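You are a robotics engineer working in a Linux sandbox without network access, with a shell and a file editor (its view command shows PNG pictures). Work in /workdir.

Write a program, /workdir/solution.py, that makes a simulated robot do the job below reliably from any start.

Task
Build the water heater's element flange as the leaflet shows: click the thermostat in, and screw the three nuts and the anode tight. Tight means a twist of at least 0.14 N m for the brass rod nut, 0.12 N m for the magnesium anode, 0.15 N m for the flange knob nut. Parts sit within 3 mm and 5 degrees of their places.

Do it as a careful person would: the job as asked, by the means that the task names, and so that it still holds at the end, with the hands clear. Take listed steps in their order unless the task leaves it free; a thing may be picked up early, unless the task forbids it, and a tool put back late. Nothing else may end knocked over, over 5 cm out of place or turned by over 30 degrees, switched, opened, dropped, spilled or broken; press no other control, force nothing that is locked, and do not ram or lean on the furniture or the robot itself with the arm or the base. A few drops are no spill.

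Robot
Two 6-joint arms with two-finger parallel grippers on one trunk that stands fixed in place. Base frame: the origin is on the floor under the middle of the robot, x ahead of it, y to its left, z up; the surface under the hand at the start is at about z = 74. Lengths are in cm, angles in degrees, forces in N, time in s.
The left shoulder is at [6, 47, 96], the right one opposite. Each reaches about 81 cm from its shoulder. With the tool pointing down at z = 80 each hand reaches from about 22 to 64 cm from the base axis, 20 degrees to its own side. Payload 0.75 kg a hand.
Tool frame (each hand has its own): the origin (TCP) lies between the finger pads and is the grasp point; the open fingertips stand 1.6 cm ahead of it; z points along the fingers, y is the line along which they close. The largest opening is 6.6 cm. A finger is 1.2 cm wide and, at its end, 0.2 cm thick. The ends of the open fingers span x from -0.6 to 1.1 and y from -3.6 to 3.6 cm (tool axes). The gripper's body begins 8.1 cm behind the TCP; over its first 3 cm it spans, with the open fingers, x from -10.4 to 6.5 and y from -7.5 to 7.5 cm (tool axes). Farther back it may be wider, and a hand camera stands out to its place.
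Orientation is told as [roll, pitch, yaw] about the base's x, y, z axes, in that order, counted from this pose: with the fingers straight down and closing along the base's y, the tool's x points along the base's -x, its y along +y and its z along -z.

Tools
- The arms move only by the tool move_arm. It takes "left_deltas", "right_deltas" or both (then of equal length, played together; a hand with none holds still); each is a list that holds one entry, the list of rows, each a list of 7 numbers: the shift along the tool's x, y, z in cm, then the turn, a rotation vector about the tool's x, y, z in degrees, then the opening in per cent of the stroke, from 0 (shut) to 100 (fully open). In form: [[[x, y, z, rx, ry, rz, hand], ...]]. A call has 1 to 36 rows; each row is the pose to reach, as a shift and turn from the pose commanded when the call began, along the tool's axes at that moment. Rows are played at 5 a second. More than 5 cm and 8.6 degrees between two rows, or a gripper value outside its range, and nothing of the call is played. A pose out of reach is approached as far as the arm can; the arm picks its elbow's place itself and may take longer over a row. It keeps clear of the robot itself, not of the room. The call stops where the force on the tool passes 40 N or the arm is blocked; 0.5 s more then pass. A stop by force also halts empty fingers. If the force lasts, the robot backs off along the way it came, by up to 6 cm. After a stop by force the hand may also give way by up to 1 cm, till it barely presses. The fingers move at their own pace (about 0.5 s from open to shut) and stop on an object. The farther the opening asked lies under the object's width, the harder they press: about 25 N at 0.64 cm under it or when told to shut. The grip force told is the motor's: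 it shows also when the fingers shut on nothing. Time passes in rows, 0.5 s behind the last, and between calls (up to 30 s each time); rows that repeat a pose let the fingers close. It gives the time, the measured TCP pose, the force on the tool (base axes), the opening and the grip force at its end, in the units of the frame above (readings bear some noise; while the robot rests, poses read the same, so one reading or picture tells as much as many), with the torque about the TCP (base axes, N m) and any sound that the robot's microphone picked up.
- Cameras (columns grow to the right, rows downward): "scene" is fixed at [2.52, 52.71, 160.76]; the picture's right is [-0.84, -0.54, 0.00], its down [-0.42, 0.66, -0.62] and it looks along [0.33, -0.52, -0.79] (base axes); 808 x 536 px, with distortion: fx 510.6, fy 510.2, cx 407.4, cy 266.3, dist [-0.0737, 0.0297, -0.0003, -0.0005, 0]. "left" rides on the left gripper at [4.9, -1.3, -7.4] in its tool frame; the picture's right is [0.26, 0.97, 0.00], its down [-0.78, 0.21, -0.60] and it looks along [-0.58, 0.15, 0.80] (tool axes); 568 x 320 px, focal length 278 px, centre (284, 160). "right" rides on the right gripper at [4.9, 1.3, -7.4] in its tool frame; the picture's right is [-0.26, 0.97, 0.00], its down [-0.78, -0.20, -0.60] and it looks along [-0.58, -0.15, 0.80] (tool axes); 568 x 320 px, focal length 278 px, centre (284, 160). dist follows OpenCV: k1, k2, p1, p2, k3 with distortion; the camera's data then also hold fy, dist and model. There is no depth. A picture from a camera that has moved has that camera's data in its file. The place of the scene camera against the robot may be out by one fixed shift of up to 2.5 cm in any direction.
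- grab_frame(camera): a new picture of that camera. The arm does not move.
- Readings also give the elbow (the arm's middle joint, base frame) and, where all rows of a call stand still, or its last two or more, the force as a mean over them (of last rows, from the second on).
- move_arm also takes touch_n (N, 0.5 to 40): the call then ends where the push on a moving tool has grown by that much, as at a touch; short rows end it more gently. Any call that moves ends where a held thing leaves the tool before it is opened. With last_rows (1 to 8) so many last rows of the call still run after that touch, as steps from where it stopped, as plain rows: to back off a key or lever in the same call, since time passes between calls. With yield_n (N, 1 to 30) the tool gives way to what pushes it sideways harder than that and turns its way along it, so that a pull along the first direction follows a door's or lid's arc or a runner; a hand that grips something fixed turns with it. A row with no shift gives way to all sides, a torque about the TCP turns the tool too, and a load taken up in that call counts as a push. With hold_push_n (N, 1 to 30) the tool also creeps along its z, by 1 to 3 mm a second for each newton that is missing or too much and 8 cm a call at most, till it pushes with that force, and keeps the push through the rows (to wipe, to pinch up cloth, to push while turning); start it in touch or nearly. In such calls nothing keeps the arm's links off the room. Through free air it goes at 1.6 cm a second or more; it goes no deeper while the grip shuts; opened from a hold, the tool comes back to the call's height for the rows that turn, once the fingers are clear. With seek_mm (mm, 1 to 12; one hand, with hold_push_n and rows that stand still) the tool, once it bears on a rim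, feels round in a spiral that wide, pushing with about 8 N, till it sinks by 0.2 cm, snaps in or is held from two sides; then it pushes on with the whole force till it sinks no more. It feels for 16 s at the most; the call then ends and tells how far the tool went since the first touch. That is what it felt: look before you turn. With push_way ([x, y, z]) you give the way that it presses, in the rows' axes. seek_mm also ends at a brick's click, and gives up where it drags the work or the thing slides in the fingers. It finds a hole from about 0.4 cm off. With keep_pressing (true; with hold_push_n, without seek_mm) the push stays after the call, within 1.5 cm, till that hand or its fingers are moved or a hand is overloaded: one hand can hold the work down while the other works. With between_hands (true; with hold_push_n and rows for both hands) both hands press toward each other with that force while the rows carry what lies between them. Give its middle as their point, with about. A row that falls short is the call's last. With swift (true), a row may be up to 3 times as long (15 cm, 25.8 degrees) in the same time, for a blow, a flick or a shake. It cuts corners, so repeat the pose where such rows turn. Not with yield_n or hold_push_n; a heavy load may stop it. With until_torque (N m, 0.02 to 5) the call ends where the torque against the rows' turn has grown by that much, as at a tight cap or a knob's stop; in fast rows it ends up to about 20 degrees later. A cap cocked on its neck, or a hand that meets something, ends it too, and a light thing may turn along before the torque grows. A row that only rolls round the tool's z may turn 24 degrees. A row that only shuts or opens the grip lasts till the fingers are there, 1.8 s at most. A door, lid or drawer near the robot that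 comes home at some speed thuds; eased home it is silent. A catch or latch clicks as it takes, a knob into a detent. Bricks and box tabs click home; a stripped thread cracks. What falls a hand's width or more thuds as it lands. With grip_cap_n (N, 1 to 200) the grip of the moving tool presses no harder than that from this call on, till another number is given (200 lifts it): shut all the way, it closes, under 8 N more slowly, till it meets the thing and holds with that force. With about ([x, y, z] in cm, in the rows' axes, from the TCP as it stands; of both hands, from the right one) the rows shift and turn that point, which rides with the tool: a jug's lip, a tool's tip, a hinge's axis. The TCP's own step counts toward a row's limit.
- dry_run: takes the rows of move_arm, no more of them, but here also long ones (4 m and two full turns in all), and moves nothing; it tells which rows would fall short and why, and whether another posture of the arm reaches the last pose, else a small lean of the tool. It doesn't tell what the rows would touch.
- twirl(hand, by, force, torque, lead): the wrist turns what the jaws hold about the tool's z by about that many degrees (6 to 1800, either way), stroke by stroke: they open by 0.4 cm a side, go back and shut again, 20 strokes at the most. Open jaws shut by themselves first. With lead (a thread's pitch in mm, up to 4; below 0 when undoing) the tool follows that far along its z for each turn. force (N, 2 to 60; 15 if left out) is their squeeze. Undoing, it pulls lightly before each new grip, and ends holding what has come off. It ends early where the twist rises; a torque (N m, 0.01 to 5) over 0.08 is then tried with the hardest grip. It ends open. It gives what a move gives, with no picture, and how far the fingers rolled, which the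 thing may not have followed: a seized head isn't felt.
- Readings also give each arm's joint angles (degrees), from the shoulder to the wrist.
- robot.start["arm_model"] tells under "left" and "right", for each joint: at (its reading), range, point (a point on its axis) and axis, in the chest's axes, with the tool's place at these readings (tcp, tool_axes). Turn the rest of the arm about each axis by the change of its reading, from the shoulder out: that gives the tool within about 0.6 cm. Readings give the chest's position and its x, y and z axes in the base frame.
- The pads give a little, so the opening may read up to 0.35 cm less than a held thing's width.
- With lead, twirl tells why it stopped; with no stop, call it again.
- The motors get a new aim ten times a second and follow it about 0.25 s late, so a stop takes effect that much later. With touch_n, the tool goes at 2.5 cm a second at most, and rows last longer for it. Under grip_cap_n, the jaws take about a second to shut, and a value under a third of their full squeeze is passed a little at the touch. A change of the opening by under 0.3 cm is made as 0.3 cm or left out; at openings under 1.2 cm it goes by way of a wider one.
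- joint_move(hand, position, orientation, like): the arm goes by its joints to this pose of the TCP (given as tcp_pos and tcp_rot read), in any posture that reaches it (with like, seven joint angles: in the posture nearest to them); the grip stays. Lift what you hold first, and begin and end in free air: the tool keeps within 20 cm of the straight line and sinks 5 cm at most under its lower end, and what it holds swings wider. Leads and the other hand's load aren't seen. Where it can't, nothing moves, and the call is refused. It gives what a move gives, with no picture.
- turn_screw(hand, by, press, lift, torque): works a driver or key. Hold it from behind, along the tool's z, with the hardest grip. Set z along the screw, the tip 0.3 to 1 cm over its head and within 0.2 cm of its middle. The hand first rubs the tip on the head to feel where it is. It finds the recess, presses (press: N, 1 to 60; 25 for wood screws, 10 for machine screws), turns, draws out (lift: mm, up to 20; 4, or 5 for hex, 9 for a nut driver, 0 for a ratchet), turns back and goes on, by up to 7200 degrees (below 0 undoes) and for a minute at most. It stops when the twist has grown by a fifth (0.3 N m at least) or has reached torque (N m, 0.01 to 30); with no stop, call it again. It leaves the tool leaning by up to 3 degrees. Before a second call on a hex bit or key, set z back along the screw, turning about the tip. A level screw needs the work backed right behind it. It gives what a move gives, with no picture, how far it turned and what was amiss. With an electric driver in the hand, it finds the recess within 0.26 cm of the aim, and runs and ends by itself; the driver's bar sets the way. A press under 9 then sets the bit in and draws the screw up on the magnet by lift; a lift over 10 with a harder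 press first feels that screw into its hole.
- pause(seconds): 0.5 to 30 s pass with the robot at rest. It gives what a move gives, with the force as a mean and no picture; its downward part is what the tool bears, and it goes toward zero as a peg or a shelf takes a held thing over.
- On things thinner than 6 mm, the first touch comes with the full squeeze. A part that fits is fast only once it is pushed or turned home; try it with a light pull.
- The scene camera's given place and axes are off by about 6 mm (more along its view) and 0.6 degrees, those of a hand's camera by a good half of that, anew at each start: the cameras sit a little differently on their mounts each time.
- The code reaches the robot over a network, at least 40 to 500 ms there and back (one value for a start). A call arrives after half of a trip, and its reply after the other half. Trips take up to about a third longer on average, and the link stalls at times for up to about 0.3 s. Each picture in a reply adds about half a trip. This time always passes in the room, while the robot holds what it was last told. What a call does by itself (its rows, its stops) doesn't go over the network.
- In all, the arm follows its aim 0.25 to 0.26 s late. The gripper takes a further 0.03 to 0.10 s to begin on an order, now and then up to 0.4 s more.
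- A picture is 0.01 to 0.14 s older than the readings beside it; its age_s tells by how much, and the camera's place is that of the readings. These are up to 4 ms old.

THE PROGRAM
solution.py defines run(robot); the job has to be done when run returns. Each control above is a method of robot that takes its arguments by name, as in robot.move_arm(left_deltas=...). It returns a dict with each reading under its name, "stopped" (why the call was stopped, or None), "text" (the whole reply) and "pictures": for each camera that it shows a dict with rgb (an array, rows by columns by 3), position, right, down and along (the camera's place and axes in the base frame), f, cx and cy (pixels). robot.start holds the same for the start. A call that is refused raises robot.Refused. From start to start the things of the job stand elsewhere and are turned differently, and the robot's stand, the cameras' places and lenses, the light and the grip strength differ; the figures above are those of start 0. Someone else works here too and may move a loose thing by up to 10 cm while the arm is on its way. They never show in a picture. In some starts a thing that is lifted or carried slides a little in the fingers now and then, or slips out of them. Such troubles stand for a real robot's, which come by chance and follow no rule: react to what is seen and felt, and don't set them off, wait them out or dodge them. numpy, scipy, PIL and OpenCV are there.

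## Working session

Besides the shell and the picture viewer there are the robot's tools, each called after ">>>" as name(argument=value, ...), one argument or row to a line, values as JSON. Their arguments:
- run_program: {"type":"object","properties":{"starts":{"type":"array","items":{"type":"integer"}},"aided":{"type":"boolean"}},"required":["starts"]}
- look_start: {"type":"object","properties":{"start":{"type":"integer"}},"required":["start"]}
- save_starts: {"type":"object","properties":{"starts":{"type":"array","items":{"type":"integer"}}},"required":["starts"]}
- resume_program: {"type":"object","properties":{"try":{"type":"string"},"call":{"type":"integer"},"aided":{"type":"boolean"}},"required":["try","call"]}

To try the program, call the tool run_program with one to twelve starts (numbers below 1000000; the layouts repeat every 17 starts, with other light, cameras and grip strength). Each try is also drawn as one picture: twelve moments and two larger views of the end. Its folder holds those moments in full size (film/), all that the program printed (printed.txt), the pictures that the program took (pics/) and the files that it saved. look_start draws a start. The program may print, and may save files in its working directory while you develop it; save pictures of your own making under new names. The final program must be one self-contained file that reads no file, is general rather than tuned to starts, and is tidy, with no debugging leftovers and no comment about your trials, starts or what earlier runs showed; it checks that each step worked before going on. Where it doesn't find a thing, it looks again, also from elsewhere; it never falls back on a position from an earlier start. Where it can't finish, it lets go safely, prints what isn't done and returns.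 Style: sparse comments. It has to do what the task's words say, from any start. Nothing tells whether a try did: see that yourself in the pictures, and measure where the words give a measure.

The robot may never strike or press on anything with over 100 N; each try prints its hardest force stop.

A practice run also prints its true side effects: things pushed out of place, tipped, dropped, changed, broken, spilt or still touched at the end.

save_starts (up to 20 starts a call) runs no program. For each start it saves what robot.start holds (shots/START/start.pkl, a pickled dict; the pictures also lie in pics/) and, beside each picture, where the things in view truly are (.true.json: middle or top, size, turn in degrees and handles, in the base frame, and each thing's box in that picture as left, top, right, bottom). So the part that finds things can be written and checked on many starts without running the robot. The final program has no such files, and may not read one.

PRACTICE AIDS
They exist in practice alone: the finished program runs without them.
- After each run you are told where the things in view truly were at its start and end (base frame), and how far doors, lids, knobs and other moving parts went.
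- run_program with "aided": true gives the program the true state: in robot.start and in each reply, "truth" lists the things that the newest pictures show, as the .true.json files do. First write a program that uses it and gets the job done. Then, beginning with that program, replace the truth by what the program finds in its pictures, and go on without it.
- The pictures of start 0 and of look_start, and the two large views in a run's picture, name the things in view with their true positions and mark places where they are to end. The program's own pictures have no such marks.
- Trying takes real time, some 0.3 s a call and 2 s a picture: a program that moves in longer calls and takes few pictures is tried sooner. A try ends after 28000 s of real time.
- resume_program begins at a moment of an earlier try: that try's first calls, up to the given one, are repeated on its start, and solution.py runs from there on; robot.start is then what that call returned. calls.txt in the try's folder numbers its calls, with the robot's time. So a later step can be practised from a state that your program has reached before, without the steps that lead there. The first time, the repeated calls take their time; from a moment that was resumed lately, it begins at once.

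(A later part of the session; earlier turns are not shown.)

>>> run_program(
  starts=[51,53,54,59,61,62,64,66],
  aided=true,
)

```text
start 51: the program ran to its end; ended at 1102 s after 706 calls; force stops 0; side effects: none; picture: runs/028_start51/film.png
truly, at the start (base frame, cm): ceramic element block middle [56.4, 29.4, 76.2], turned 129.0 degrees; ceramic element block middle [23.7, 3.9, 76.2], turned -37.0 degrees; ceramic element block middle [28.7, 36.1, 76.2], turned -136.0 degrees; ceramic element block middle [53.0, 20.3, 76.2], turned 147.0 degrees; ceramic element block middle [46.0, 40.2, 76.2], turned 49.0 degrees; sheathed flange middle [45.5, -19.0, 82.7], turned -90.0 degrees; flange gasket middle [32.8, -39.6, 75.5], turned -108.0 degrees; stem thermostat middle [34.5, 36.5, 81.1], turned -90.0 degrees; brass rod nut middle [45.9, 28.6, 75.6], turned 14.0 degrees; flange knob nut middle [24.8, -14.8, 76.1], turned 125.0 degrees; flange knob nut middle [32.5, -25.7, 76.1], turned -97.0 degrees; magnesium anode middle [50.5, -33.5, 84.2], turned -90.0 degrees; element carrier middle [43.5, 2.5, 83.8], turned -90.0 degrees; heater flange work board middle [40.5, 2.5, 76.7], turned -90.0 degrees
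truly, at the end (base frame, cm): ceramic element block middle [43.1, 4.2, 85.0], turned 142.0 degrees; ceramic element block middle [43.1, 4.2, 82.4], turned -143.0 degrees; ceramic element block middle [43.1, 4.2, 87.6], turned -55.0 degrees; ceramic element block middle [43.1, 4.2, 79.8], turned 158.0 degrees; ceramic element block middle [43.1, 4.1, 90.2], turned 112.0 degrees; sheathed flange middle [45.5, -19.0, 82.7], turned -90.0 degrees; flange gasket middle [32.8, -39.6, 75.5], turned -108.0 degrees; stem thermostat middle [39.8, 0.9, 82.2], turned -88.0 degrees; brass rod nut middle [43.1, 4.2, 92.9], turned -27.0 degrees; flange knob nut middle [24.8, -14.8, 76.1], turned 125.0 degrees; flange knob nut middle [32.5, -25.7, 76.1], turned -97.0 degrees; magnesium anode middle [50.5, -33.5, 84.2], turned -90.0 degrees; element carrier middle [43.1, 3.0, 83.8], turned -89.0 degrees; heater flange work board middle [40.5, 2.5, 76.7], turned -90.0 degrees; element flange leaflet middle [74.3, 0.0, 87.3], turned -101.0 degrees
CRASH
sim 1101.8 calls 706

start 53: the program ran to its end; ended at 2001 s after 1265 calls; force stops 0; side effects: none; picture: runs/028_start53/film.png
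truly, at the start (base frame, cm): ceramic element block middle [36.1, 42.3, 76.2], turned 99.0 degrees; ceramic element block middle [30.8, -0.3, 76.2], turned 159.0 degrees; ceramic element block middle [38.1, 19.4, 76.2], turned -114.0 degrees; ceramic element block middle [34.1, 28.4, 76.2], turned -105.0 degrees; ceramic element block middle [28.1, 37.0, 76.2], turned 58.0 degrees; sheathed flange middle [46.0, -18.1, 82.7], turned 103.0 degrees; flange gasket middle [38.4, -42.8, 75.5], turned -11.0 degrees; stem thermostat middle [34.5, 36.5, 81.1], turned -90.0 degrees; brass rod nut middle [55.0, 35.7, 75.6], turned 38.0 degrees; flange knob nut middle [23.8, 9.5, 76.1], turned -147.0 degrees; flange knob nut middle [23.5, -28.7, 76.1], turned -145.0 degrees; magnesium anode middle [50.5, -33.5, 84.2], turned -90.0 degrees; element carrier middle [43.5, 2.5, 83.8], turned -90.0 degrees; heater flange work board middle [40.5, 2.5, 76.7], turned -90.0 degrees; element flange leaflet middle [74.0, 11.0, 87.3], turned -99.0 degrees
truly, at the end (base frame, cm): sheathed flange middle [43.1, 2.2, 86.3], turned -95.0 degrees; flange gasket middle [43.0, 2.2, 79.4], turned 158.0 degrees; flange knob nut middle [43.6, 9.3, 80.0], turned 134.0 degrees; flange knob nut middle [42.4, -4.6, 80.0], turned 44.0 degrees; magnesium anode middle [50.0, -16.8, 75.9], turned 97.0 degrees
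CRASH
sim 2000.6 calls 1265

start 54: the program ran to its end; ended at 1067 s after 871 calls; force stops 0; side effects: none; picture: runs/028_start54/film.png
truly, at the start (base frame, cm): ceramic element block middle [36.2, 16.1, 76.2], turned 178.0 degrees; ceramic element block middle [42.2, 27.4, 76.2], turned 12.0 degrees; ceramic element block middle [63.7, 30.9, 76.2], turned -74.0 degrees; ceramic element block middle [37.0, 36.4, 76.2], turned -39.0 degrees; ceramic element block middle [31.1, 23.9, 75.8], turned -9.0 degrees; sheathed flange middle [55.5, -19.0, 82.7], turned -90.0 degrees; flange gasket middle [54.8, -43.7, 75.3], turned 134.0 degrees; stem thermostat middle [44.5, 36.5, 81.1], turned -90.0 degrees; brass rod nut middle [40.2, 6.9, 75.6], turned -176.0 degrees; flange knob nut middle [65.2, -32.4, 76.1], turned -68.0 degrees; flange knob nut middle [44.4, 0.4, 76.1], turned -177.0 degrees; magnesium anode middle [60.5, -33.5, 84.2], turned -90.0 degrees; heater flange work board middle [50.5, 2.5, 76.7], turned -90.0 degrees; element carrier middle [53.5, 2.5, 83.8], turned -90.0 degrees
truly, at the end (base frame, cm): ceramic element block middle [53.5, 3.8, 79.8], turned -91.0 degrees; ceramic element block middle [53.4, 3.8, 82.4], turned 95.0 degrees; ceramic element block middle [53.5, 3.8, 85.0], turned -81.0 degrees; ceramic element block middle [53.5, 3.8, 90.2], turned 57.0 degrees; ceramic element block middle [53.5, 3.8, 87.6], turned 124.0 degrees; sheathed flange middle [55.5, -19.0, 82.7], turned -90.0 degrees; flange gasket middle [54.8, -43.8, 75.3], turned 134.0 degrees; stem thermostat middle [50.1, 0.5, 82.2], turned -90.0 degrees; brass rod nut middle [40.9, 15.2, 75.6], turned -163.0 degrees; flange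 knob nut middle [65.2, -32.4, 76.1], turned -68.0 degrees; flange knob nut middle [44.4, 0.4, 76.1], turned -177.0 degrees; magnesium anode middle [60.5, -33.5, 84.2], turned -90.0 degrees; heater flange work board middle [50.5, 2.5, 76.7], turned -90.0 degrees; element carrier middle [53.5, 2.5, 83.8], turned -90.0 degrees; element flange leaflet middle [83.0, 6.0, 87.3], turned -95.0 degrees
CRASH
sim 1067.0 calls 871

start 59: the program ran to its end; ended at 1111 s after 849 calls; force stops 0; side effects: none; picture: runs/028_start59/film.png
truly, at the start (base frame, cm): ceramic element block middle [43.8, 37.4, 76.2], turned 131.0 degrees; ceramic element block middle [32.3, -9.9, 76.2], turned 155.0 degrees; ceramic element block middle [29.3, 33.6, 76.2], turned 128.0 degrees; ceramic element block middle [38.2, 11.0, 76.2], turned -81.0 degrees; ceramic element block middle [51.2, 31.6, 76.2], turned 21.0 degrees; sheathed flange middle [50.5, -24.0, 82.7], turned -90.0 degrees; flange gasket middle [33.0, -37.8, 75.5], turned 43.0 degrees; stem thermostat middle [39.5, 31.5, 81.1], turned -90.0 degrees; brass rod nut middle [36.6, 4.3, 75.6], turned -93.0 degrees; flange knob nut middle [46.9, 14.4, 76.1], turned -114.0 degrees; flange knob nut middle [67.0, -27.0, 75.2], turned -97.0 degrees; magnesium anode middle [55.5, -38.5, 84.2], turned -90.0 degrees; heater flange work board middle [45.5, -2.5, 76.7], turned -90.0 degrees; element carrier middle [48.5, -2.5, 83.8], turned -90.0 degrees
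truly, at the end (base frame, cm): ceramic element block middle [48.0, -1.0, 87.6], turned -16.0 degrees; ceramic element block middle [48.0, -1.1, 82.4], turned 126.0 degrees; ceramic element block middle [48.1, -1.0, 90.2], turned 30.0 degrees; ceramic element block middle [48.0, -1.1, 79.8], turned 171.0 degrees; ceramic element block middle [48.1, -1.1, 85.0], turned -116.0 degrees; sheathed flange middle [50.5, -24.0, 82.7], turned -90.0 degrees; flange gasket middle [33.0, -37.8, 75.5], turned 43.0 degrees; stem thermostat middle [44.8, -4.4, 82.2], turned -88.0 degrees; brass rod nut middle [36.8, 5.0, 75.6], turned -83.0 degrees; flange knob nut middle [46.9, 14.4, 76.1], turned -114.0 degrees; flange knob nut middle [67.0, -27.0, 75.2], turned -97.0 degrees; magnesium anode middle [55.5, -38.5, 84.2], turned -90.0 degrees; heater flange work board middle [45.5, -2.5, 76.7], turned -90.0 degrees; element carrier middle [48.1, -2.2, 83.8], turned -88.0 degrees; element flange leaflet middle [76.4, 4.5, 87.3], turned -94.0 degrees
CRASH
sim 1110.8 calls 849

start 61: the program ran to its end; ended at 371 s after 216 calls; force stops 0; side effects: none; picture: runs/028_start61/film.png
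truly, at the start (base frame, cm): ceramic element block middle [49.6, 38.4, 76.2], turned 35.0 degrees; ceramic element block middle [38.8, 0.3, 76.2], turned 92.0 degrees; ceramic element block middle [62.1, -1.3, 76.2], turned 84.0 degrees; ceramic element block middle [27.7, 34.1, 76.2], turned -31.0 degrees; ceramic element block middle [33.1, 41.9, 76.2], turned -108.0 degrees; sheathed flange middle [52.5, -17.9, 82.7], turned 164.0 degrees; flange gasket middle [30.8, -22.0, 75.5], turned -68.0 degrees; stem thermostat middle [39.5, 36.5, 81.1], turned -90.0 degrees; brass rod nut middle [49.8, 22.2, 75.6], turned -169.0 degrees; flange knob nut middle [32.4, -32.0, 76.1], turned 78.0 degrees; flange knob nut middle [31.8, 0.8, 76.1], turned -99.0 degrees; magnesium anode middle [55.5, -33.5, 84.2], turned -90.0 degrees; element carrier middle [48.5, 2.5, 83.8], turned -90.0 degrees; heater flange work board middle [45.5, 2.5, 76.7], turned -90.0 degrees
truly, at the end (base frame, cm): ceramic element block middle [48.5, 3.7, 82.4], turned 75.0 degrees; ceramic element block middle [48.5, 3.7, 79.8], turned 12.0 degrees; ceramic element block middle [62.1, -1.3, 76.2], turned 84.0 degrees; ceramic element block middle [48.5, 3.7, 85.0], turned -151.0 degrees; ceramic element block middle [48.5, 3.8, 87.6], turned 122.0 degrees; sheathed flange middle [52.5, -17.9, 82.7], turned 164.0 degrees; flange gasket middle [30.8, -22.0, 75.5], turned -68.0 degrees; stem thermostat middle [45.1, 0.5, 82.2], turned -90.0 degrees; brass rod nut middle [49.8, 22.2, 75.6], turned -169.0 degrees; flange knob nut middle [32.4, -32.0, 76.1], turned 79.0 degrees; flange knob nut middle [31.8, 0.8, 76.1], turned -99.0 degrees; magnesium anode middle [55.5, -33.5, 84.2], turned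 -90.0 degrees; element carrier middle [48.5, 2.5, 83.8], turned -90.0 degrees; heater flange work board middle [45.5, 2.5, 76.7], turned -90.0 degrees; element flange leaflet middle [77.7, 10.1, 87.3], turned -88.0 degrees
CRASH
sim 368.5 calls 216

start 62: the program ran to its end; ended at 2001 s after 1159 calls; force stops 0; side effects: flange nut0 is still touched; picture: runs/028_start62/film.png
truly, at the start (base frame, cm): ceramic element block middle [55.8, 19.8, 76.2], turned 42.0 degrees; ceramic element block middle [65.8, 11.7, 76.2], turned 10.0 degrees; ceramic element block middle [37.2, 38.7, 76.2], turned -18.0 degrees; ceramic element block middle [56.7, 39.1, 76.2], turned -47.0 degrees; ceramic element block middle [37.5, 8.8, 76.2], turned 25.0 degrees; sheathed flange middle [58.4, -19.5, 82.7], turned -78.0 degrees; flange gasket middle [37.8, -27.8, 75.5], turned 79.0 degrees; stem thermostat middle [44.5, 36.5, 81.1], turned -90.0 degrees; brass rod nut middle [31.0, 24.5, 75.2], turned 97.0 degrees; flange knob nut middle [33.8, -7.9, 76.1], turned -167.0 degrees; flange knob nut middle [55.8, -42.2, 76.1], turned -123.0 degrees; magnesium anode middle [60.5, -33.5, 84.2], turned -90.0 degrees; heater flange work board middle [50.5, 2.5, 76.7], turned -90.0 degrees; element carrier middle [53.5, 2.5, 83.8], turned -90.0 degrees
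truly, at the end (base frame, cm): sheathed flange middle [53.1, 2.9, 86.3], turned -88.0 degrees; flange gasket middle [53.0, 2.9, 79.4], turned 25.0 degrees; flange knob nut middle [53.4, 9.2, 81.5], turned -117.0 degrees; flange knob nut middle [55.8, -42.2, 76.1], turned -123.0 degrees; magnesium anode middle [60.5, -33.5, 84.2], turned -90.0 degrees; element carrier middle [53.1, 2.8, 83.8], turned -88.0 degrees; heater flange work board middle [50.5, 2.5, 76.7], turned -90.0 degrees; element flange leaflet middle [83.6, 3.5, 87.3], turned -100.0 degrees
CRASH
sim 2000.5 calls 1159

start 64: the program ran to its end; ended at 2002 s after 1345 calls; force stops 0; side effects: none; picture: runs/028_start64/film.png
truly, at the start (base frame, cm): ceramic element block middle [23.8, 1.6, 76.2], turned -117.0 degrees; ceramic element block middle [37.9, 27.2, 76.2], turned -18.0 degrees; ceramic element block middle [32.4, 5.3, 76.2], turned -14.0 degrees; ceramic element block middle [47.3, 21.6, 76.2], turned -106.0 degrees; ceramic element block middle [22.8, 26.0, 76.2], turned -34.0 degrees; sheathed flange middle [49.1, -19.2, 82.7], turned 8.0 degrees; flange gasket middle [37.5, -41.6, 75.5], turned 158.0 degrees; stem thermostat middle [34.5, 36.5, 81.1], turned -90.0 degrees; brass rod nut middle [38.4, 39.8, 75.6], turned 82.0 degrees; flange knob nut middle [36.2, 18.3, 76.1], turned -121.0 degrees; flange knob nut middle [49.1, -38.2, 76.1], turned -68.0 degrees; magnesium anode middle [50.5, -33.5, 84.2], turned -90.0 degrees; element carrier middle [43.5, 2.5, 83.8], turned -90.0 degrees; heater flange work board middle [40.5, 2.5, 76.7], turned -90.0 degrees
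truly, at the end (base frame, cm): sheathed flange middle [43.1, 2.5, 86.3], turned -90.0 degrees; flange gasket middle [43.1, 2.4, 79.4], turned 132.0 degrees; stem thermostat middle [39.7, 0.6, 82.2], turned -90.0 degrees; flange knob nut middle [43.1, 9.6, 80.0], turned -85.0 degrees; flange knob nut middle [43.1, -4.4, 80.3], turned 8.0 degrees; magnesium anode middle [50.5, -33.5, 84.2], turned -90.0 degrees; element carrier middle [43.1, 2.6, 83.8], turned -90.0 degrees; heater flange work board middle [40.5, 2.5, 76.7], turned -90.0 degrees; element flange leaflet middle [73.7, -5.3, 87.3], turned -82.0 degrees
CRASH
sim 2001.6 calls 1345

start 66: the program ran to its end; ended at 660 s after 394 calls; force stops 0; side effects: none; picture: runs/028_start66/film.png
truly, at the start (base frame, cm): ceramic element block middle [31.7, 13.2, 76.2], turned -147.0 degrees; ceramic element block middle [60.9, -1.5, 76.2], turned 123.0 degrees; ceramic element block middle [54.9, 36.9, 76.2], turned 138.0 degrees; ceramic element block middle [61.9, 20.5, 76.2], turned 81.0 degrees; ceramic element block middle [49.3, 26.9, 76.2], turned 82.0 degrees; sheathed flange middle [50.5, -19.0, 82.7], turned -90.0 degrees; flange gasket middle [37.9, -38.0, 75.5], turned 148.0 degrees; stem thermostat middle [39.5, 36.5, 81.1], turned -90.0 degrees; brass rod nut middle [39.7, 0.1, 75.6], turned -4.0 degrees; flange knob nut middle [32.3, 1.1, 76.1], turned -95.0 degrees; flange knob nut middle [28.0, -23.8, 76.1], turned 157.0 degrees; magnesium anode middle [55.5, -33.5, 84.2], turned -90.0 degrees; heater flange work board middle [45.5, 2.5, 76.7], turned -90.0 degrees; element carrier middle [48.5, 2.5, 83.8], turned -90.0 degrees
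truly, at the end (base frame, cm): ceramic element block middle [47.0, 4.3, 90.2], turned 141.0 degrees; sheathed flange middle [50.5, -19.0, 82.7], turned -90.0 degrees; flange gasket middle [37.9, -38.0, 75.5], turned 148.0 degrees; stem thermostat middle [44.1, 0.6, 82.2], turned -83.0 degrees; brass rod nut middle [47.0, 4.2, 92.9], turned 29.0 degrees; flange knob nut middle [32.3, 1.1, 76.1], turned -95.0 degrees; flange knob nut middle [28.0, -23.8, 76.1], turned 157.0 degrees; magnesium anode middle [55.5, -33.5, 84.2], turned -90.0 degrees; element carrier middle [47.2, 3.0, 83.8], turned -82.0 degrees; heater flange work board middle [45.5, 2.5, 76.7], turned -90.0 degrees; element flange leaflet middle [78.6, -5.8, 87.3], turned -96.0 degrees
CRASH
sim 660.2 calls 394
```

```bash
cd /workdir; for s in 51 53 54 59 61 62 64 66; do echo "--- $s"; grep "=====\|TROUBLE\|Error\|While" runs/028_start$s/notes.txt | cut -c1-110 | sed 's/===== //' | awk '{printf "%s; ", $0} END {print ""}' | cut -c1-1500; done
```

```text
--- 51
finding the carrier 0; thermostat 78.8; block 1 175.8; block 2 238.4; block 3 305.2; block 4 358.9; block 5 418.3;  441 #222/70 TROUBLE the left arm stopped: stopped in row 5 (left hand): the held thing left the tool; the com; rod nut 496.6;  636 #354/125 TROUBLE the nut does not go on;  734 #438/164 TROUBLE the nut does not go on;  882 #546/212 TROUBLE the nut does not go on;  975 #626/249 TROUBLE the nut does not go on; 1072 #684/268 TROUBLE the nut does not show on its thread; 1084 #693/270 TROUBLE the nut does not show on its thread; 1096 #702/272 TROUBLE the nut does not show on its thread;     print('=====',name,G['robot'].t); steps[name](); 
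--- 53
finding the carrier 0; thermostat 72.8; block 1 120.5;  147 #77/15 TROUBLE the left arm stopped: stopped in row 5 (left hand): the held thing left the tool; the comm; block 2 199.8; block 3 250.9; block 4 302.1; block 5 343.5; rod nut 394.8; flange 681.4; gasket 790.6; knob nut 1 863.2; 1021 #628/233 TROUBLE the knob does not go on; 1144 #729/278 TROUBLE the knob does not go on; knob nut 2 1375.5; anode 1595.4; 1721 #1069/398 TROUBLE the anode does not go on; 1828 #1166/441 TROUBLE the anode does not go on; 1906 #1210/443 TROUBLE no anode was found; 1973 #1250/444 TROUBLE no anode was found;     print('=====',name,G['robot'].t); steps[name]();     if s.t>LIMIT: raise TimeoutError('sim limit'); TimeoutError: sim limit; 
--- 54
finding the carrier 0; thermostat 70.0; block 1 121.4; block 2 175.6; block 3 237.4; block 4 281.8; block 5 335.4; rod nut 397.9;  515 #351/129 TROUBLE the nut does not go on;  620 #456/174 TROUBLE the nut does not go on;  736 #559/218 TROUBLE the nut does not go on;  823 #649/257 TROUBLE the nut does not go on;  970 #775/309 TROUBLE the nut does not go on; 1047 #860/348 TROUBLE the nut does not go on;     print('=====',name,G['robot'].t); steps[name](); 
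--- 59
finding the carrier 0; thermostat 77.7; block 1 123.7; block 2 188.8; block 3 240.9; block 4 285.6; block 5 337.4; rod nut 389.2;  507 #330/118 TROUBLE the nut does not go on;  598 #419/157 TROUBLE the nut does not go on;  740 #528/201 TROUBLE the nut does not go on;  852 #635/248 TROUBLE the nut does not go on;  993 #743/292 TROUBLE the nut does not go on; 1092 #838/333 TROUBLE the nut does not go on;     print('=====',name,G['robot'].t); steps[name](); 
--- 61
finding the carrier 0; thermostat 70.9; block 1 120.2; block 2 179.3;  184 #100/26 TROUBLE no grip for the block; block 3 235.0; block 4 286.7; block 5 336.9;  343 #194/65 TROUBLE no grip for the block;  350 #200/68 TROUBLE no grip for the block;  354 #203/71 TROUBLE no grip for the block;  357 #206/74 TROUBLE no grip for the block;  361 #209/77 TROUBLE no grip for the block;  368 #215/80 TROUBLE no grip for the block;     print('=====',name,G['robot'].t); steps[name](); 
--- 62
finding the carrier 0; thermostat 75.5; block 1 138.2; block 2 213.8; block 3 296.6; block 4 371.0; block 5 431.3;  447 #242/81 TROUBLE the block is not where it was; rod nut 526.7;  719 #403/147 TROUBLE the nut does not go on; flange 960.2; gasket 1093.7; knob nut 1 1177.0; 1338 #729/272 TROUBLE the knob does not go on; 1484 #827/315 TROUBLE the knob does not go on; 1699 #961/369 TROUBLE the knob does not go on; 1849 #1068/414 TROUBLE the knob does not go on;     print('=====',name,G['robot'].t); steps[name]();     if s.t>LIMIT: raise TimeoutError('sim limit'); TimeoutError: sim limit; 
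--- 64
finding the carrier 0; thermostat 73.8; block 1 121.0; block 2 179.2; block 3 220.6; block 4 308.4; block 5 366.0; rod nut 422.6;  541 #351/128 TROUBLE the nut does not go on;  639 #442/167 TROUBLE the nut does not go on;  802 #561/215 TROUBLE the nut does not go on;  882 #642/252 TROUBLE the nut does not go on; flange 1128.5; gasket 1239.9; knob nut 1 1289.0; 1453 #1008/401 TROUBLE the knob does not go on; 1570 #1109/446 TROUBLE the knob does not go on; knob nut 2 1898.3;     print('=====',name,G['robot'].t); steps[name]();     if s.t>LIMIT: raise TimeoutError('sim limit'); TimeoutError: sim limit; 
--- 66
finding the carrier 0; thermostat 78.2; block 1 151.4; block 2 225.7; block 3 278.4; block 4 325.2; block 5 412.6; rod nut 513.3;  634 #372/122 TROUBLE the nut does not show on its thread;  644 #381/124 TROUBLE the nut does not show on its thread;  655 #390/126 TROUBLE the nut does not show on its thread;     print('=====',name,G['robot'].t); steps[name](); 
```

```bash
cd /workdir; awk '/===== rod nut/,/TROUBLE/' runs/028_start54/notes.txt | cut -c1-200 | head -40; echo; awk '/===== rod nut/,/===== flange/' runs/028_start53/notes.txt | cut -c1-200 | grep -v "align\|over"
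```

```text
===== rod nut 397.9
 402 #250/86 inspect nut left 0.76 err [-0.11  0.07 -0.02] yaw 0.0/-86.0 lean 0.0/0 [-12.71  12.57  -0.02]
 402 #250/87 seen 0.76 err [-0.11  0.07 -0.02] yaw 0.0/-86.0 lean 0.0/0 [-12.71  12.57  -0.02]
 402 #250/87 plan nut 0.89 left -140 40 -40.00 [ 0.   1.2 17.3]
 410 #253/88 pre 0.63 err [ 0.08  0.13 -0.04] yaw 0.0/-86.0 lean 0.0/0
 414 #256/88 shut 2.36 [-0.01 -0.01 -0.06 -0.28 -0.04  0.29]
 416 #258/89 held 0.64 err [ 0.06  0.1  -0.04] yaw -0.2/-85.0 lean 1.7/1
 424 #262/91 over 0.74 err [ 0.04  0.05 -0.05] yaw 99.8/15.0 lean 1.8/0 [ 0.46 -0.06  3.85 -0.78 -1.57 -0.19]
 432 #268/93 align 0.74 err [-0.01 -0.03 -0.05] yaw 100.1/15.0 lean 0.1/2 [-0.01 -0.03  1.15  0.12 -0.01  0.11]
 434 #269/93 plain [-0.04  0.03 -0.1   0.04 -0.13  0.22] 2.36 F[0.5, 0.1, 4.8] M[0.1, 0.15, 0.02]
 435 #272/95 check 0.72 err [ 0.01  0.01 -0.13] yaw 100.1/17.0 lean 0.3/0 [ 0.01  0.01 -0.13  0.05 -0.26  0.12]
 437 #273/95 pull [-0.08  0.02  0.78  0.22  0.57 -0.06] 2.24 F[1.5, -1.6, -2.1] M[0.04, 0.02, -0.01]
 438 #276/97 over 0.74 err [ 0.02  0.02 -0.06] yaw 99.9/26.0 lean 0.2/0 [ 0.12 -0.08  1.84  0.12  0.15 -0.06]
 446 #282/99 align 0.79 err [ 0.06 -0.06 -0.02] yaw 100.1/26.0 lean 0.1/1 [-0.04 -0.06  1.28  0.04 -0.11  0.11]
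 448 #283/99 plain [ 0.1  -0.13  0.31 -0.15 -0.56  0.04] 2.24 F[-2.4, 2.2, 12.0] M[0.17, 0.24, 0.0]
 449 #286/101 check 0.80 err [ 0.01  0.01 -0.12] yaw 100.0/26.0 lean 0.4/0 [ 0.01  0.02 -0.12  0.35 -0.1   0.  ]
 451 #287/101 pull [-0.11  0.14  0.88  0.32  0.64  0.05] 2.24 F[0.8, -1.0, -3.0] M[-0.08, -0.12, -0.01]
 452 #290/103 over 0.75 err [ 0.02 -0.02 -0.08] yaw 99.9/27.0 lean 0.9/0 [ 0.01  0.09  1.72  0.67  0.54 -0.09]
 460 #296/105 align 0.74 err [ 0.06 -0.01 -0.1 ] yaw 99.9/27.0 lean 0.2/1 [ 0.26 -0.01  1.3   0.09 -0.19 -0.08]
 466 #301/107 align 0.76 err [-0.02 -0.05 -0.03] yaw 99.9/27.0 lean 0.2/1 [ 0.19 -0.25  1.27  0.08 -0.2  -0.08]
 468 #304/109 align 0.75 err [ 0.   -0.06 -0.13] yaw 99.9/27.0 lean 0.2/1 [ 0.2   0.04  1.07  0.12 -0.2  -0.08]
 470 #305/109 plain [ 0.11 -0.09  0.31 -0.19 -0.53 -0.16] 2.2 F[-2.5, 3.9, 10.1] M[0.18, 0.24, 0.02]
 471 #308/111 check 0.78 err [ 0.01 -0.07 -0.08] yaw 99.8/27.0 lean 0.7/1 [ 0.12 -0.07  0.32 -0.3  -0.67 -0.23]
 473 #309/111 pull [-0.06 -0.07  0.94  0.21  0.79 -0.06] 2.2 F[0.8, -1.7, -4.3] M[-0.1, -0.11, 0.0]
 474 #312/113 over 0.79 err [ 0.02 -0.02 -0.07] yaw 99.9/27.0 lean 0.3/0 [-0.09 -0.02  1.83 -0.06  0.32 -0.07]
 482 #318/115 align 0.74 err [ 0.08 -0.06 -0.08] yaw 99.9/27.0 lean 0.3/0 [-0.01  0.14  1.22  0.15 -0.29 -0.06]
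 484 #319/115 plain [-0.03  0.01  0.01 -0.15 -0.63 -0.1 ] 2.2 F[3.1, -2.6, 2.7] M[0.02, 0.07, 0.0]
 485 #322/117 check 0.77 err [ 0.04 -0.03 -0.12] yaw 99.8/27.0 lean 0.8/0 [ 0.05 -0.04 -0.12 -0.25 -0.78 -0.15]
 487 #323/117 pull [-0.14  0.06  0.92  0.33  0.58  0.  ] 2.2 F[2.9, -1.2, -3.3] M[0.04, 0.11, 0.01]
 488 #326/119 over 0.81 err [ 0.07 -0.06 -0.09] yaw 99.8/27.0 lean 0.4/0 [-0.04  0.05  1.81  0.27  0.35 -0.2 ]
 496 #332/121 align 0.81 err [ 0.08  0.   -0.11] yaw 99.9/27.0 lean 0.2/0 [-0.02 -0.09  1.29  0.16 -0.1  -0.12]
 498 #333/121 plain [-0.   -0.03 -0.13  0.13 -0.16 -0.07] 2.2 F[0.7, -0.3, 3.8] M[0.14, 0.25, 0.01]
 499 #336/123 check 0.79 err [ 0.02  0.   -0.13] yaw 99.9/27.0 lean 0.3/0 [ 0.03  0.   -0.13  0.16 -0.27 -0.07]
 501 #337/123 pull [ 0.07  0.14  0.94  0.64  0.33 -0.17] 2.2 F[0.6, -1.2, -3.4] M[-0.08, -0.18, 0.0]
 503 #340/125 over 0.78 err [ 0.07  0.03 -0.12] yaw 99.9/27.0 lean 0.1/0 [ 0.07  0.03  1.98  0.12  0.06 -0.14]
 508 #345/127 align 0.77 err [ 0.02 -0.06 -0.09] yaw 100.0/27.0 lean 0.3/0 [ 0.02 -0.05  1.21  0.18 -0.18  0.02]
 510 #346/127 plain [ 0.02  0.   -0.12  0.05 -0.3   0.02] 2.2 F[0.0, 0.9, 6.4] M[0.18, 0.23, 0.01]
 512 #349/129 check 0.78 err [ 0.03 -0.02 -0.13] yaw 100.0/27.0 lean 0.4/0 [ 0.04 -0.02 -0.13  0.08 -0.44  0.01]
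 514 #350/129 pull [-0.09  0.1   0.8   0.58  0.41 -0.02] 2.2 F[2.0, -1.9, -3.5] M[-0.03, -0.05, 0.0]
Attempt 1: the nut does not go on

===== rod nut 394.8
 398 #235/77 inspect nut left 0.72 err [-0.14  0.02  0.  ] yaw -0.0/128.0 lean 0.0/0 [11.36 33.22  0.  ]
 398 #235/78 seen 0.72 err [-0.14  0.02  0.  ] yaw -0.0/128.0 lean 0.0/0 [11.36 33.22  0.  ]
 398 #235/78 plan nut 0.89 left -90 40 -50.00 [ 0.   1.2 17.3]
 404 #238/79 pre 0.75 err [-0.07  0.15 -0.06] yaw -0.0/128.0 lean 0.1/0
 409 #241/79 shut 2.35 [ 0.15 -0.1   0.11 -0.31 -0.6  -0.15]
 410 #243/80 held 0.72 err [ 0.01  0.1  -0.03] yaw -0.3/127.0 lean 0.2/0
 442 #259/86 plain [ 0.04  0.06 -0.14  0.21  0.37  0.18] 2.35 F[-3.2, 5.3, 8.5] M[0.19, 0.21, 0.04]
 443 #262/88 check 0.63 err [-0.05  0.05 -0.12] yaw 40.3/166.0 lean 0.8/0 [-0.06  0.05 -0.12  0.34  0.76  0.3 ]
 445 #263/88 pull [0.05 0.06 1.3  0.01 0.53 0.51] 2.35 F[1.2, -0.9, -3.2] M[-0.14, -0.1, 0.01]
 455 #271/92 plain [ 0.08  0.04 -0.13  0.29 -0.06 -0.03] 2.21 F[0.3, -0.6, 3.7] M[0.19, 0.07, -0.02]
 456 #274/94 check 0.61 err [-0.02  0.06 -0.13] yaw 39.9/152.0 lean 0.6/0 [-0.02  0.06 -0.13  0.58  0.16 -0.14]
 458 #275/94 pull [-0.03  0.03  1.31  0.24  0.05 -0.13] 2.21 F[0.3, -0.5, -3.4] M[-0.18, -0.09, -0.01]
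 475 #289/100 plain [-0.02  0.04 -0.14  0.36  0.14  0.17] 2.21 F[-0.3, 1.9, 4.2] M[0.17, 0.09, 0.02]
 476 #292/102 check 0.64 err [-0.06  0.07 -0.14] yaw 40.3/153.0 lean 0.4/0 [-0.06  0.08 -0.14  0.37  0.08  0.28]
 478 #293/102 pull [0.   0.06 1.32 0.3  0.16 0.27] 2.21 F[0.9, -0.5, -3.0] M[-0.13, -0.09, -0.03]
 488 #302/106 plain [-0.06 -0.02 -0.17 -0.13 -0.22 -0.24] 2.23 F[2.6, -2.1, 3.4] M[0.18, 0.04, 0.0]
 490 #305/108 check 0.61 err [-0.1   0.01 -0.14] yaw 39.8/152.0 lean 0.4/0 [-0.1   0.01 -0.14 -0.2  -0.34 -0.18]
 492 #306/108 pull [-0.01 -0.08  1.39 -0.01  0.22  0.16] 2.23 F[1.2, -0.6, -4.1] M[-0.17, -0.09, 0.01]
 503 #315/112 plain [ 0.03 -0.16  0.23 -0.27 -0.26  0.37] 2.23 F[-1.8, 2.8, 7.7] M[0.27, 0.18, -0.02]
 504 #318/114 check 0.56 err [-0.14  0.03 -0.14] yaw 40.1/152.0 lean 0.5/0 [-0.16  0.03 -0.14  0.49  0.07  0.06]
 507 #319/114 pull [-0.03 -0.03  1.18  0.02  0.42  0.24] 2.23 F[0.7, -0.7, -3.9] M[-0.15, -0.11, -0.02]
 528 #335/120 plain [-0.11 -0.04 -0.19  0.21  0.15 -0.2 ] 2.21 F[-0.8, 1.4, 6.5] M[0.23, 0.17, -0.01]
 529 #338/122 check 0.62 err [-0.16 -0.01 -0.08] yaw 39.5/151.0 lean 0.2/0 [-0.18 -0.   -0.08  0.16  0.08 -0.46]
 532 #339/122 pull [-0.35  0.34  0.18  1.56  1.14 -0.5 ] 2.21 F[0.5, -0.9, -16.0] M[0.03, -0.01, 0.01]
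 536 #342/122 strokes right 90 70 40
 546 #348/123 turns 0.57 err [-0.29  0.22 -0.16] yaw -0.0/151.0 lean 0.0/0 [-0.31  1.42 17.14] (1.53 0.25) [-0.08 -0.07 -0.08] [0.03 0.37 0.57]
 565 #352/124 turns 0.58 err [-0.26  0.21 -0.13] yaw -0.0/-34.0 lean 0.0/0 [-0.28  1.41 16.87] (0.38 0.19) [ 0.12 -0.05 -0.07] [0.03 0.37 0.57]
 584 #356/125 turns 0.50 err [-0.24  0.19 -0.15] yaw -0.0/211.0 lean 0.0/0 [-0.26  1.39 16.65] (0.00 0.00) [ 0.21 -0.08 -0.09] [0.03 0.37 0.57]
 596 #359/125 twist 69.25 [-0.42  0.25 -0.01] 2.23 F[-5.2, -6.5, -0.6] M[0.11, 0.24, 0.1] None 
 602 #363/126 turns 0.49 err [-0.28  0.19 -0.14] yaw 0.0/132.0 lean 0.0/0 [-0.3   1.39 16.66] (0.00 0.00) [ 0.05 -0.07  0.02] [0.03 0.37 0.57]
 608 #365/127 turns 0.58 err [-0.28  0.2  -0.14] yaw -0.0/233.0 lean 0.0/0 [-0.3   1.4  16.56] (0.00 0.00) [ 0.18 -0.17 -0.06] [0.03 0.37 0.57]
 619 #368/127 twist 69.45 [-0.61  0.27 -0.08] 2.37 F[-5.1, -8.2, -0.6] M[0.24, 0.09, 0.06] None 
 624 #372/128 turns 0.63 err [-0.33  0.26 -0.14] yaw -0.0/155.0 lean 0.0/0 [-0.36  1.46 16.56] (0.00 0.00) [ 0.08 -0.1   0.01] [0.03 0.37 0.57]
 631 #374/129 turns 0.56 err [-0.31  0.27 -0.12] yaw -0.0/-77.0 lean 0.0/0 [-0.33  1.47 16.48] (0.00 0.00) [ 0.21 -0.21 -0.05] [0.03 0.37 0.57]
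 640 #377/129 twist 69.04 [-0.52  0.28  0.01] 2.23 F[-4.0, -6.0, -0.3] M[0.26, 0.1, 0.13] None 
 646 #381/130 turns 0.57 err [-0.31  0.23 -0.08] yaw 0.0/222.0 lean 0.0/0 [-0.33  1.43 16.52] (0.00 0.00) [ 0.06 -0.15  0.02] [0.03 0.37 0.57]
 653 #383/131 turns 0.54 err [-0.26  0.23 -0.11] yaw -0.0/213.0 lean 0.0/0 [-0.28  1.43 16.49] (0.00 0.00) [ 0.24 -0.14 -0.05] [0.03 0.37 0.57]
 661 #386/131 twist 20.14 [-0.51  0.12  0.01] 2.29 F[-1.2, -0.8, -4.2] M[0.06, -0.16, 0.01] stopped in row 7 (right hand): the torque grew by the amount asked; the commanded pose is now the measured o
 666 #391/132 turns 0.54 err [-0.32  0.26 -0.06] yaw -0.0/190.0 lean 0.0/0 [-0.34  1.46 16.54] (0.00 0.00) [ 0.2   0.01 -0.02] [0.03 0.37 0.57]
 673 #394/132 twist 12.45 [-0.4   0.25  0.07] 2.23 F[-2.5, -1.1, -4.8] M[0.03, -0.21, -0.31] stopped in row 6 (right hand): the torque grew by the amount asked; the commanded pose is now the measured 
 679 #399/133 turns 0.50 err [-0.29  0.27 -0.09] yaw -0.0/190.0 lean 0.0/0 [-0.32  1.47 16.51] (0.00 0.00) [0.12 0.07 0.03] [0.03 0.37 0.57]
CHECKPOINT rod_nut call 400
===== flange 681.4
```

```bash
cd /workdir; awk '/===== rod nut/,/Trace/' runs/028_start66/notes.txt | cut -c1-200 | grep -v "align\|over"; echo; grep -A12 "1096 #702\|975 #626" runs/028_start51/notes.txt | cut -c1-200 | grep -v "align\|over" | head -20;  tail -32 runs/028_start51/notes.txt | head -18 | cut -c1-200
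```

```text
===== rod nut 513.3
 519 #289/90 inspect nut right 0.77 err [-0.1  -0.06 -0.04] yaw 0.0/86.0 lean 0.0/0 [-8.9  -2.46 -0.04]
 519 #289/91 seen 0.77 err [-0.1  -0.06 -0.04] yaw 0.0/86.0 lean 0.0/0 [-8.9  -2.46 -0.04]
 519 #289/91 plan nut 0.90 right 10 40 50.00 [ 0.   1.2 17.3]
 525 #292/92 pre 0.67 err [-0.11  0.   -0.03] yaw 0.0/86.0 lean 0.0/0
 531 #296/92 shut 2.24 [ 0.08  0.12 -0.25  0.32 -0.03  0.14]
 533 #298/93 held 0.70 err [-0.11  0.02 -0.07] yaw -0.1/81.0 lean 0.3/1
 564 #315/99 plain [-0.04 -0.03 -0.07 -0.3  -0.07 -0.34] 2.24 F[-3.1, -4.0, 5.4] M[-0.13, 0.17, -0.03]
 565 #318/101 check 0.60 err [-0.05 -0.03 -0.07] yaw 39.7/120.0 lean 0.3/0 [-0.05 -0.04 -0.07 -0.27 -0.07 -0.33]
 567 #319/101 pull [-0.13 -0.14  1.5  -0.09 -0.12  0.03] 2.24 F[3.4, 6.2, -1.6] M[-0.15, 0.0, -0.02]
 578 #328/105 plain [-0.   -0.02 -0.08 -0.47 -0.2  -0.1 ] 2.24 F[-3.7, -5.4, 5.2] M[-0.12, 0.06, 0.04]
 580 #331/107 check 0.66 err [-0.03 -0.05 -0.05] yaw 40.0/119.0 lean 0.7/0 [-0.03 -0.06 -0.05 -0.69 -0.17 -0.02]
 582 #332/107 pull [-0.03 -0.04  1.3  -0.45  0.2   0.  ] 2.22 F[0.9, 1.9, -3.5] M[0.12, -0.12, 0.01]
 603 #347/113 plain [ 0.33  0.18  0.46  0.55 -0.63 -0.54] 2.22 F[4.0, 2.9, 9.3] M[-0.11, 0.21, -0.04]
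 604 #350/115 check 0.68 err [-0.12  0.07 -0.03] yaw 39.5/118.0 lean 0.8/2 [ 0.31  0.17  0.47  0.52 -0.59 -0.47]
 607 #351/115 pull [-0.07  0.03  1.55  0.08  0.05 -0.07] 2.22 F[6.3, 8.0, 0.0] M[-0.11, 0.04, -0.01]
 615 #359/119 plain [-0.12  0.09 -0.08 -0.37 -0.09  0.01] 2.24 F[-1.1, -2.4, 5.6] M[-0.16, 0.01, -0.02]
 616 #362/121 check 0.66 err [-0.19  0.07 -0.12] yaw 39.9/118.0 lean 0.4/0 [-0.17  0.07 -0.12 -0.36 -0.21 -0.09]
 619 #363/121 pull [-0.82 -0.04  0.28 -1.81  1.22  0.69] 2.22 F[-0.2, 3.0, -15.5] M[-0.29, -0.07, -0.01]
 623 #366/121 strokes left -10 70 40
 634 #372/122 turns 0.17 err [ 0.03 -0.01  0.05] yaw 0.0/119.0 lean 0.0/0 [-0.    1.21 17.35] (0.77 0.10) [-0.08 -0.01 -0.13] [-2.14  1.45  0.56]
Attempt 1: the nut does not show on its thread
 634 #372/122 TROUBLE the nut does not show on its thread
 639 #376/123 strokes left -10 70 40
 644 #381/124 turns 0.21 err [-0.02 -0.06 -0.39] yaw 0.0/119.0 lean 0.0/0 [-0.05  1.15 16.91] (0.04 0.00) [ 0.01  0.06 -0.11] [-2.14  1.45  0.56]
Attempt 2: the nut does not show on its thread
 644 #381/124 TROUBLE the nut does not show on its thread
 649 #385/125 strokes left -10 70 40
 655 #390/126 turns 0.17 err [-0.01 -0.05 -0.72] yaw 0.0/119.0 lean 0.0/0 [-0.04  1.17 16.58] (0.13 0.06) [-0.05  0.04 -0.07] [-2.14  1.45  0.56]
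Attempt 3: the nut does not show on its thread
 655 #390/126 TROUBLE the nut does not show on its thread
Traceback (most recent call last):

 975 #626/249 TROUBLE the nut does not go on
 984 #631/251 carried 0.73 err [-0.02  0.02 -0.07] yaw 0.3/128.0 lean 11.0/12
1000 #639/252 inspect nut left 0.70 err [ 0.07  0.07 -0.09] yaw -0.0/128.0 lean 0.1/0 [ 2.67 26.27 -0.09]
1000 #639/253 seen 0.70 err [ 0.07  0.07 -0.09] yaw -0.0/128.0 lean 0.1/0 [ 2.67 26.27 -0.09]
1000 #639/253 plan nut 0.68 left 10 22 -50.00 [ 0.   1.2 17.3]
1005 #642/254 pre 0.72 err [ 0.09  0.02 -0.09] yaw -0.0/128.0 lean 0.1/0
1010 #645/254 shut 2.24 [ 0.08  0.07 -0.01 -0.01 -0.18 -0.02]
1012 #647/255 held 0.75 err [ 0.16  0.1  -0.17] yaw 0.3/125.0 lean 0.3/0
1038 #659/259 plain [-0.04 -0.01 -0.13 -0.01 -0.01  0.4 ] 2.24 F[-1.0, 0.9, 7.5] M[0.13, 0.27, 0.02]
1040 #662/261 check 0.74 err [-0.05  0.05 -0.14] yaw -59.6/65.0 lean 0.1/0 [-0.05  0.05 -0.14  0.06  0.06  0.43]
1042 #663/261 pull [ 0.1  -0.01  1.29  0.36  0.22  0.17] 2.24 F[0.5, -0.3, -3.4] M[-0.12, -0.08, -0.03]
--
1096 #702/272 turns 0.24 err [-0.11  0.09  0.02] yaw 0.0/63.0 lean 0.0/0 [-0.09  1.29 17.32] (0.00 0.00) [0.04 0.02 0.08] [ 0.78 -0.75 -0.01]
Attempt 3: the nut does not show on its thread
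1096 #702/272 TROUBLE the nut does not show on its thread
Traceback (most recent call last):
  File "solution.py", line 1968, in run
    try: main(robot)
         ~~~~^^^^^^^
  File "solution.py", line 2012, in main
1061 #678/267 strokes right 90 70 40
1072 #684/268 turns 0.15 err [-0.02  0.01 -0.41] yaw 0.0/63.0 lean 0.0/0 [-0.    1.21 16.89] (4.99 0.62) [ 0.07 -0.01  0.05] [ 0.78 -0.75 -0.01]
Attempt 1: the nut does not show on its thread
1072 #684/268 TROUBLE the nut does not show on its thread
1077 #688/269 strokes right 90 70 40
1084 #693/270 turns 0.22 err [ 0.   -0.03 -0.55] yaw 0.0/63.0 lean 0.0/0 [ 0.02  1.17 16.75] (0.92 0.46) [0.05 0.   0.02] [ 0.78 -0.75 -0.01]
Attempt 2: the nut does not show on its thread
1084 #693/270 TROUBLE the nut does not show on its thread
1089 #697/271 strokes right 90 70 40
1096 #702/272 turns 0.24 err [-0.11  0.09  0.02] yaw 0.0/63.0 lean 0.0/0 [-0.09  1.29 17.32] (0.00 0.00) [0.04 0.02 0.08] [ 0.78 -0.75 -0.01]
Attempt 3: the nut does not show on its thread
1096 #702/272 TROUBLE the nut does not show on its thread
Traceback (most recent call last):
  File "solution.py", line 1968, in run
    try: main(robot)
         ~~~~^^^^^^^
  File "solution.py", line 2012, in main
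    cell,n=begin(robot); perform(cell,[])
```

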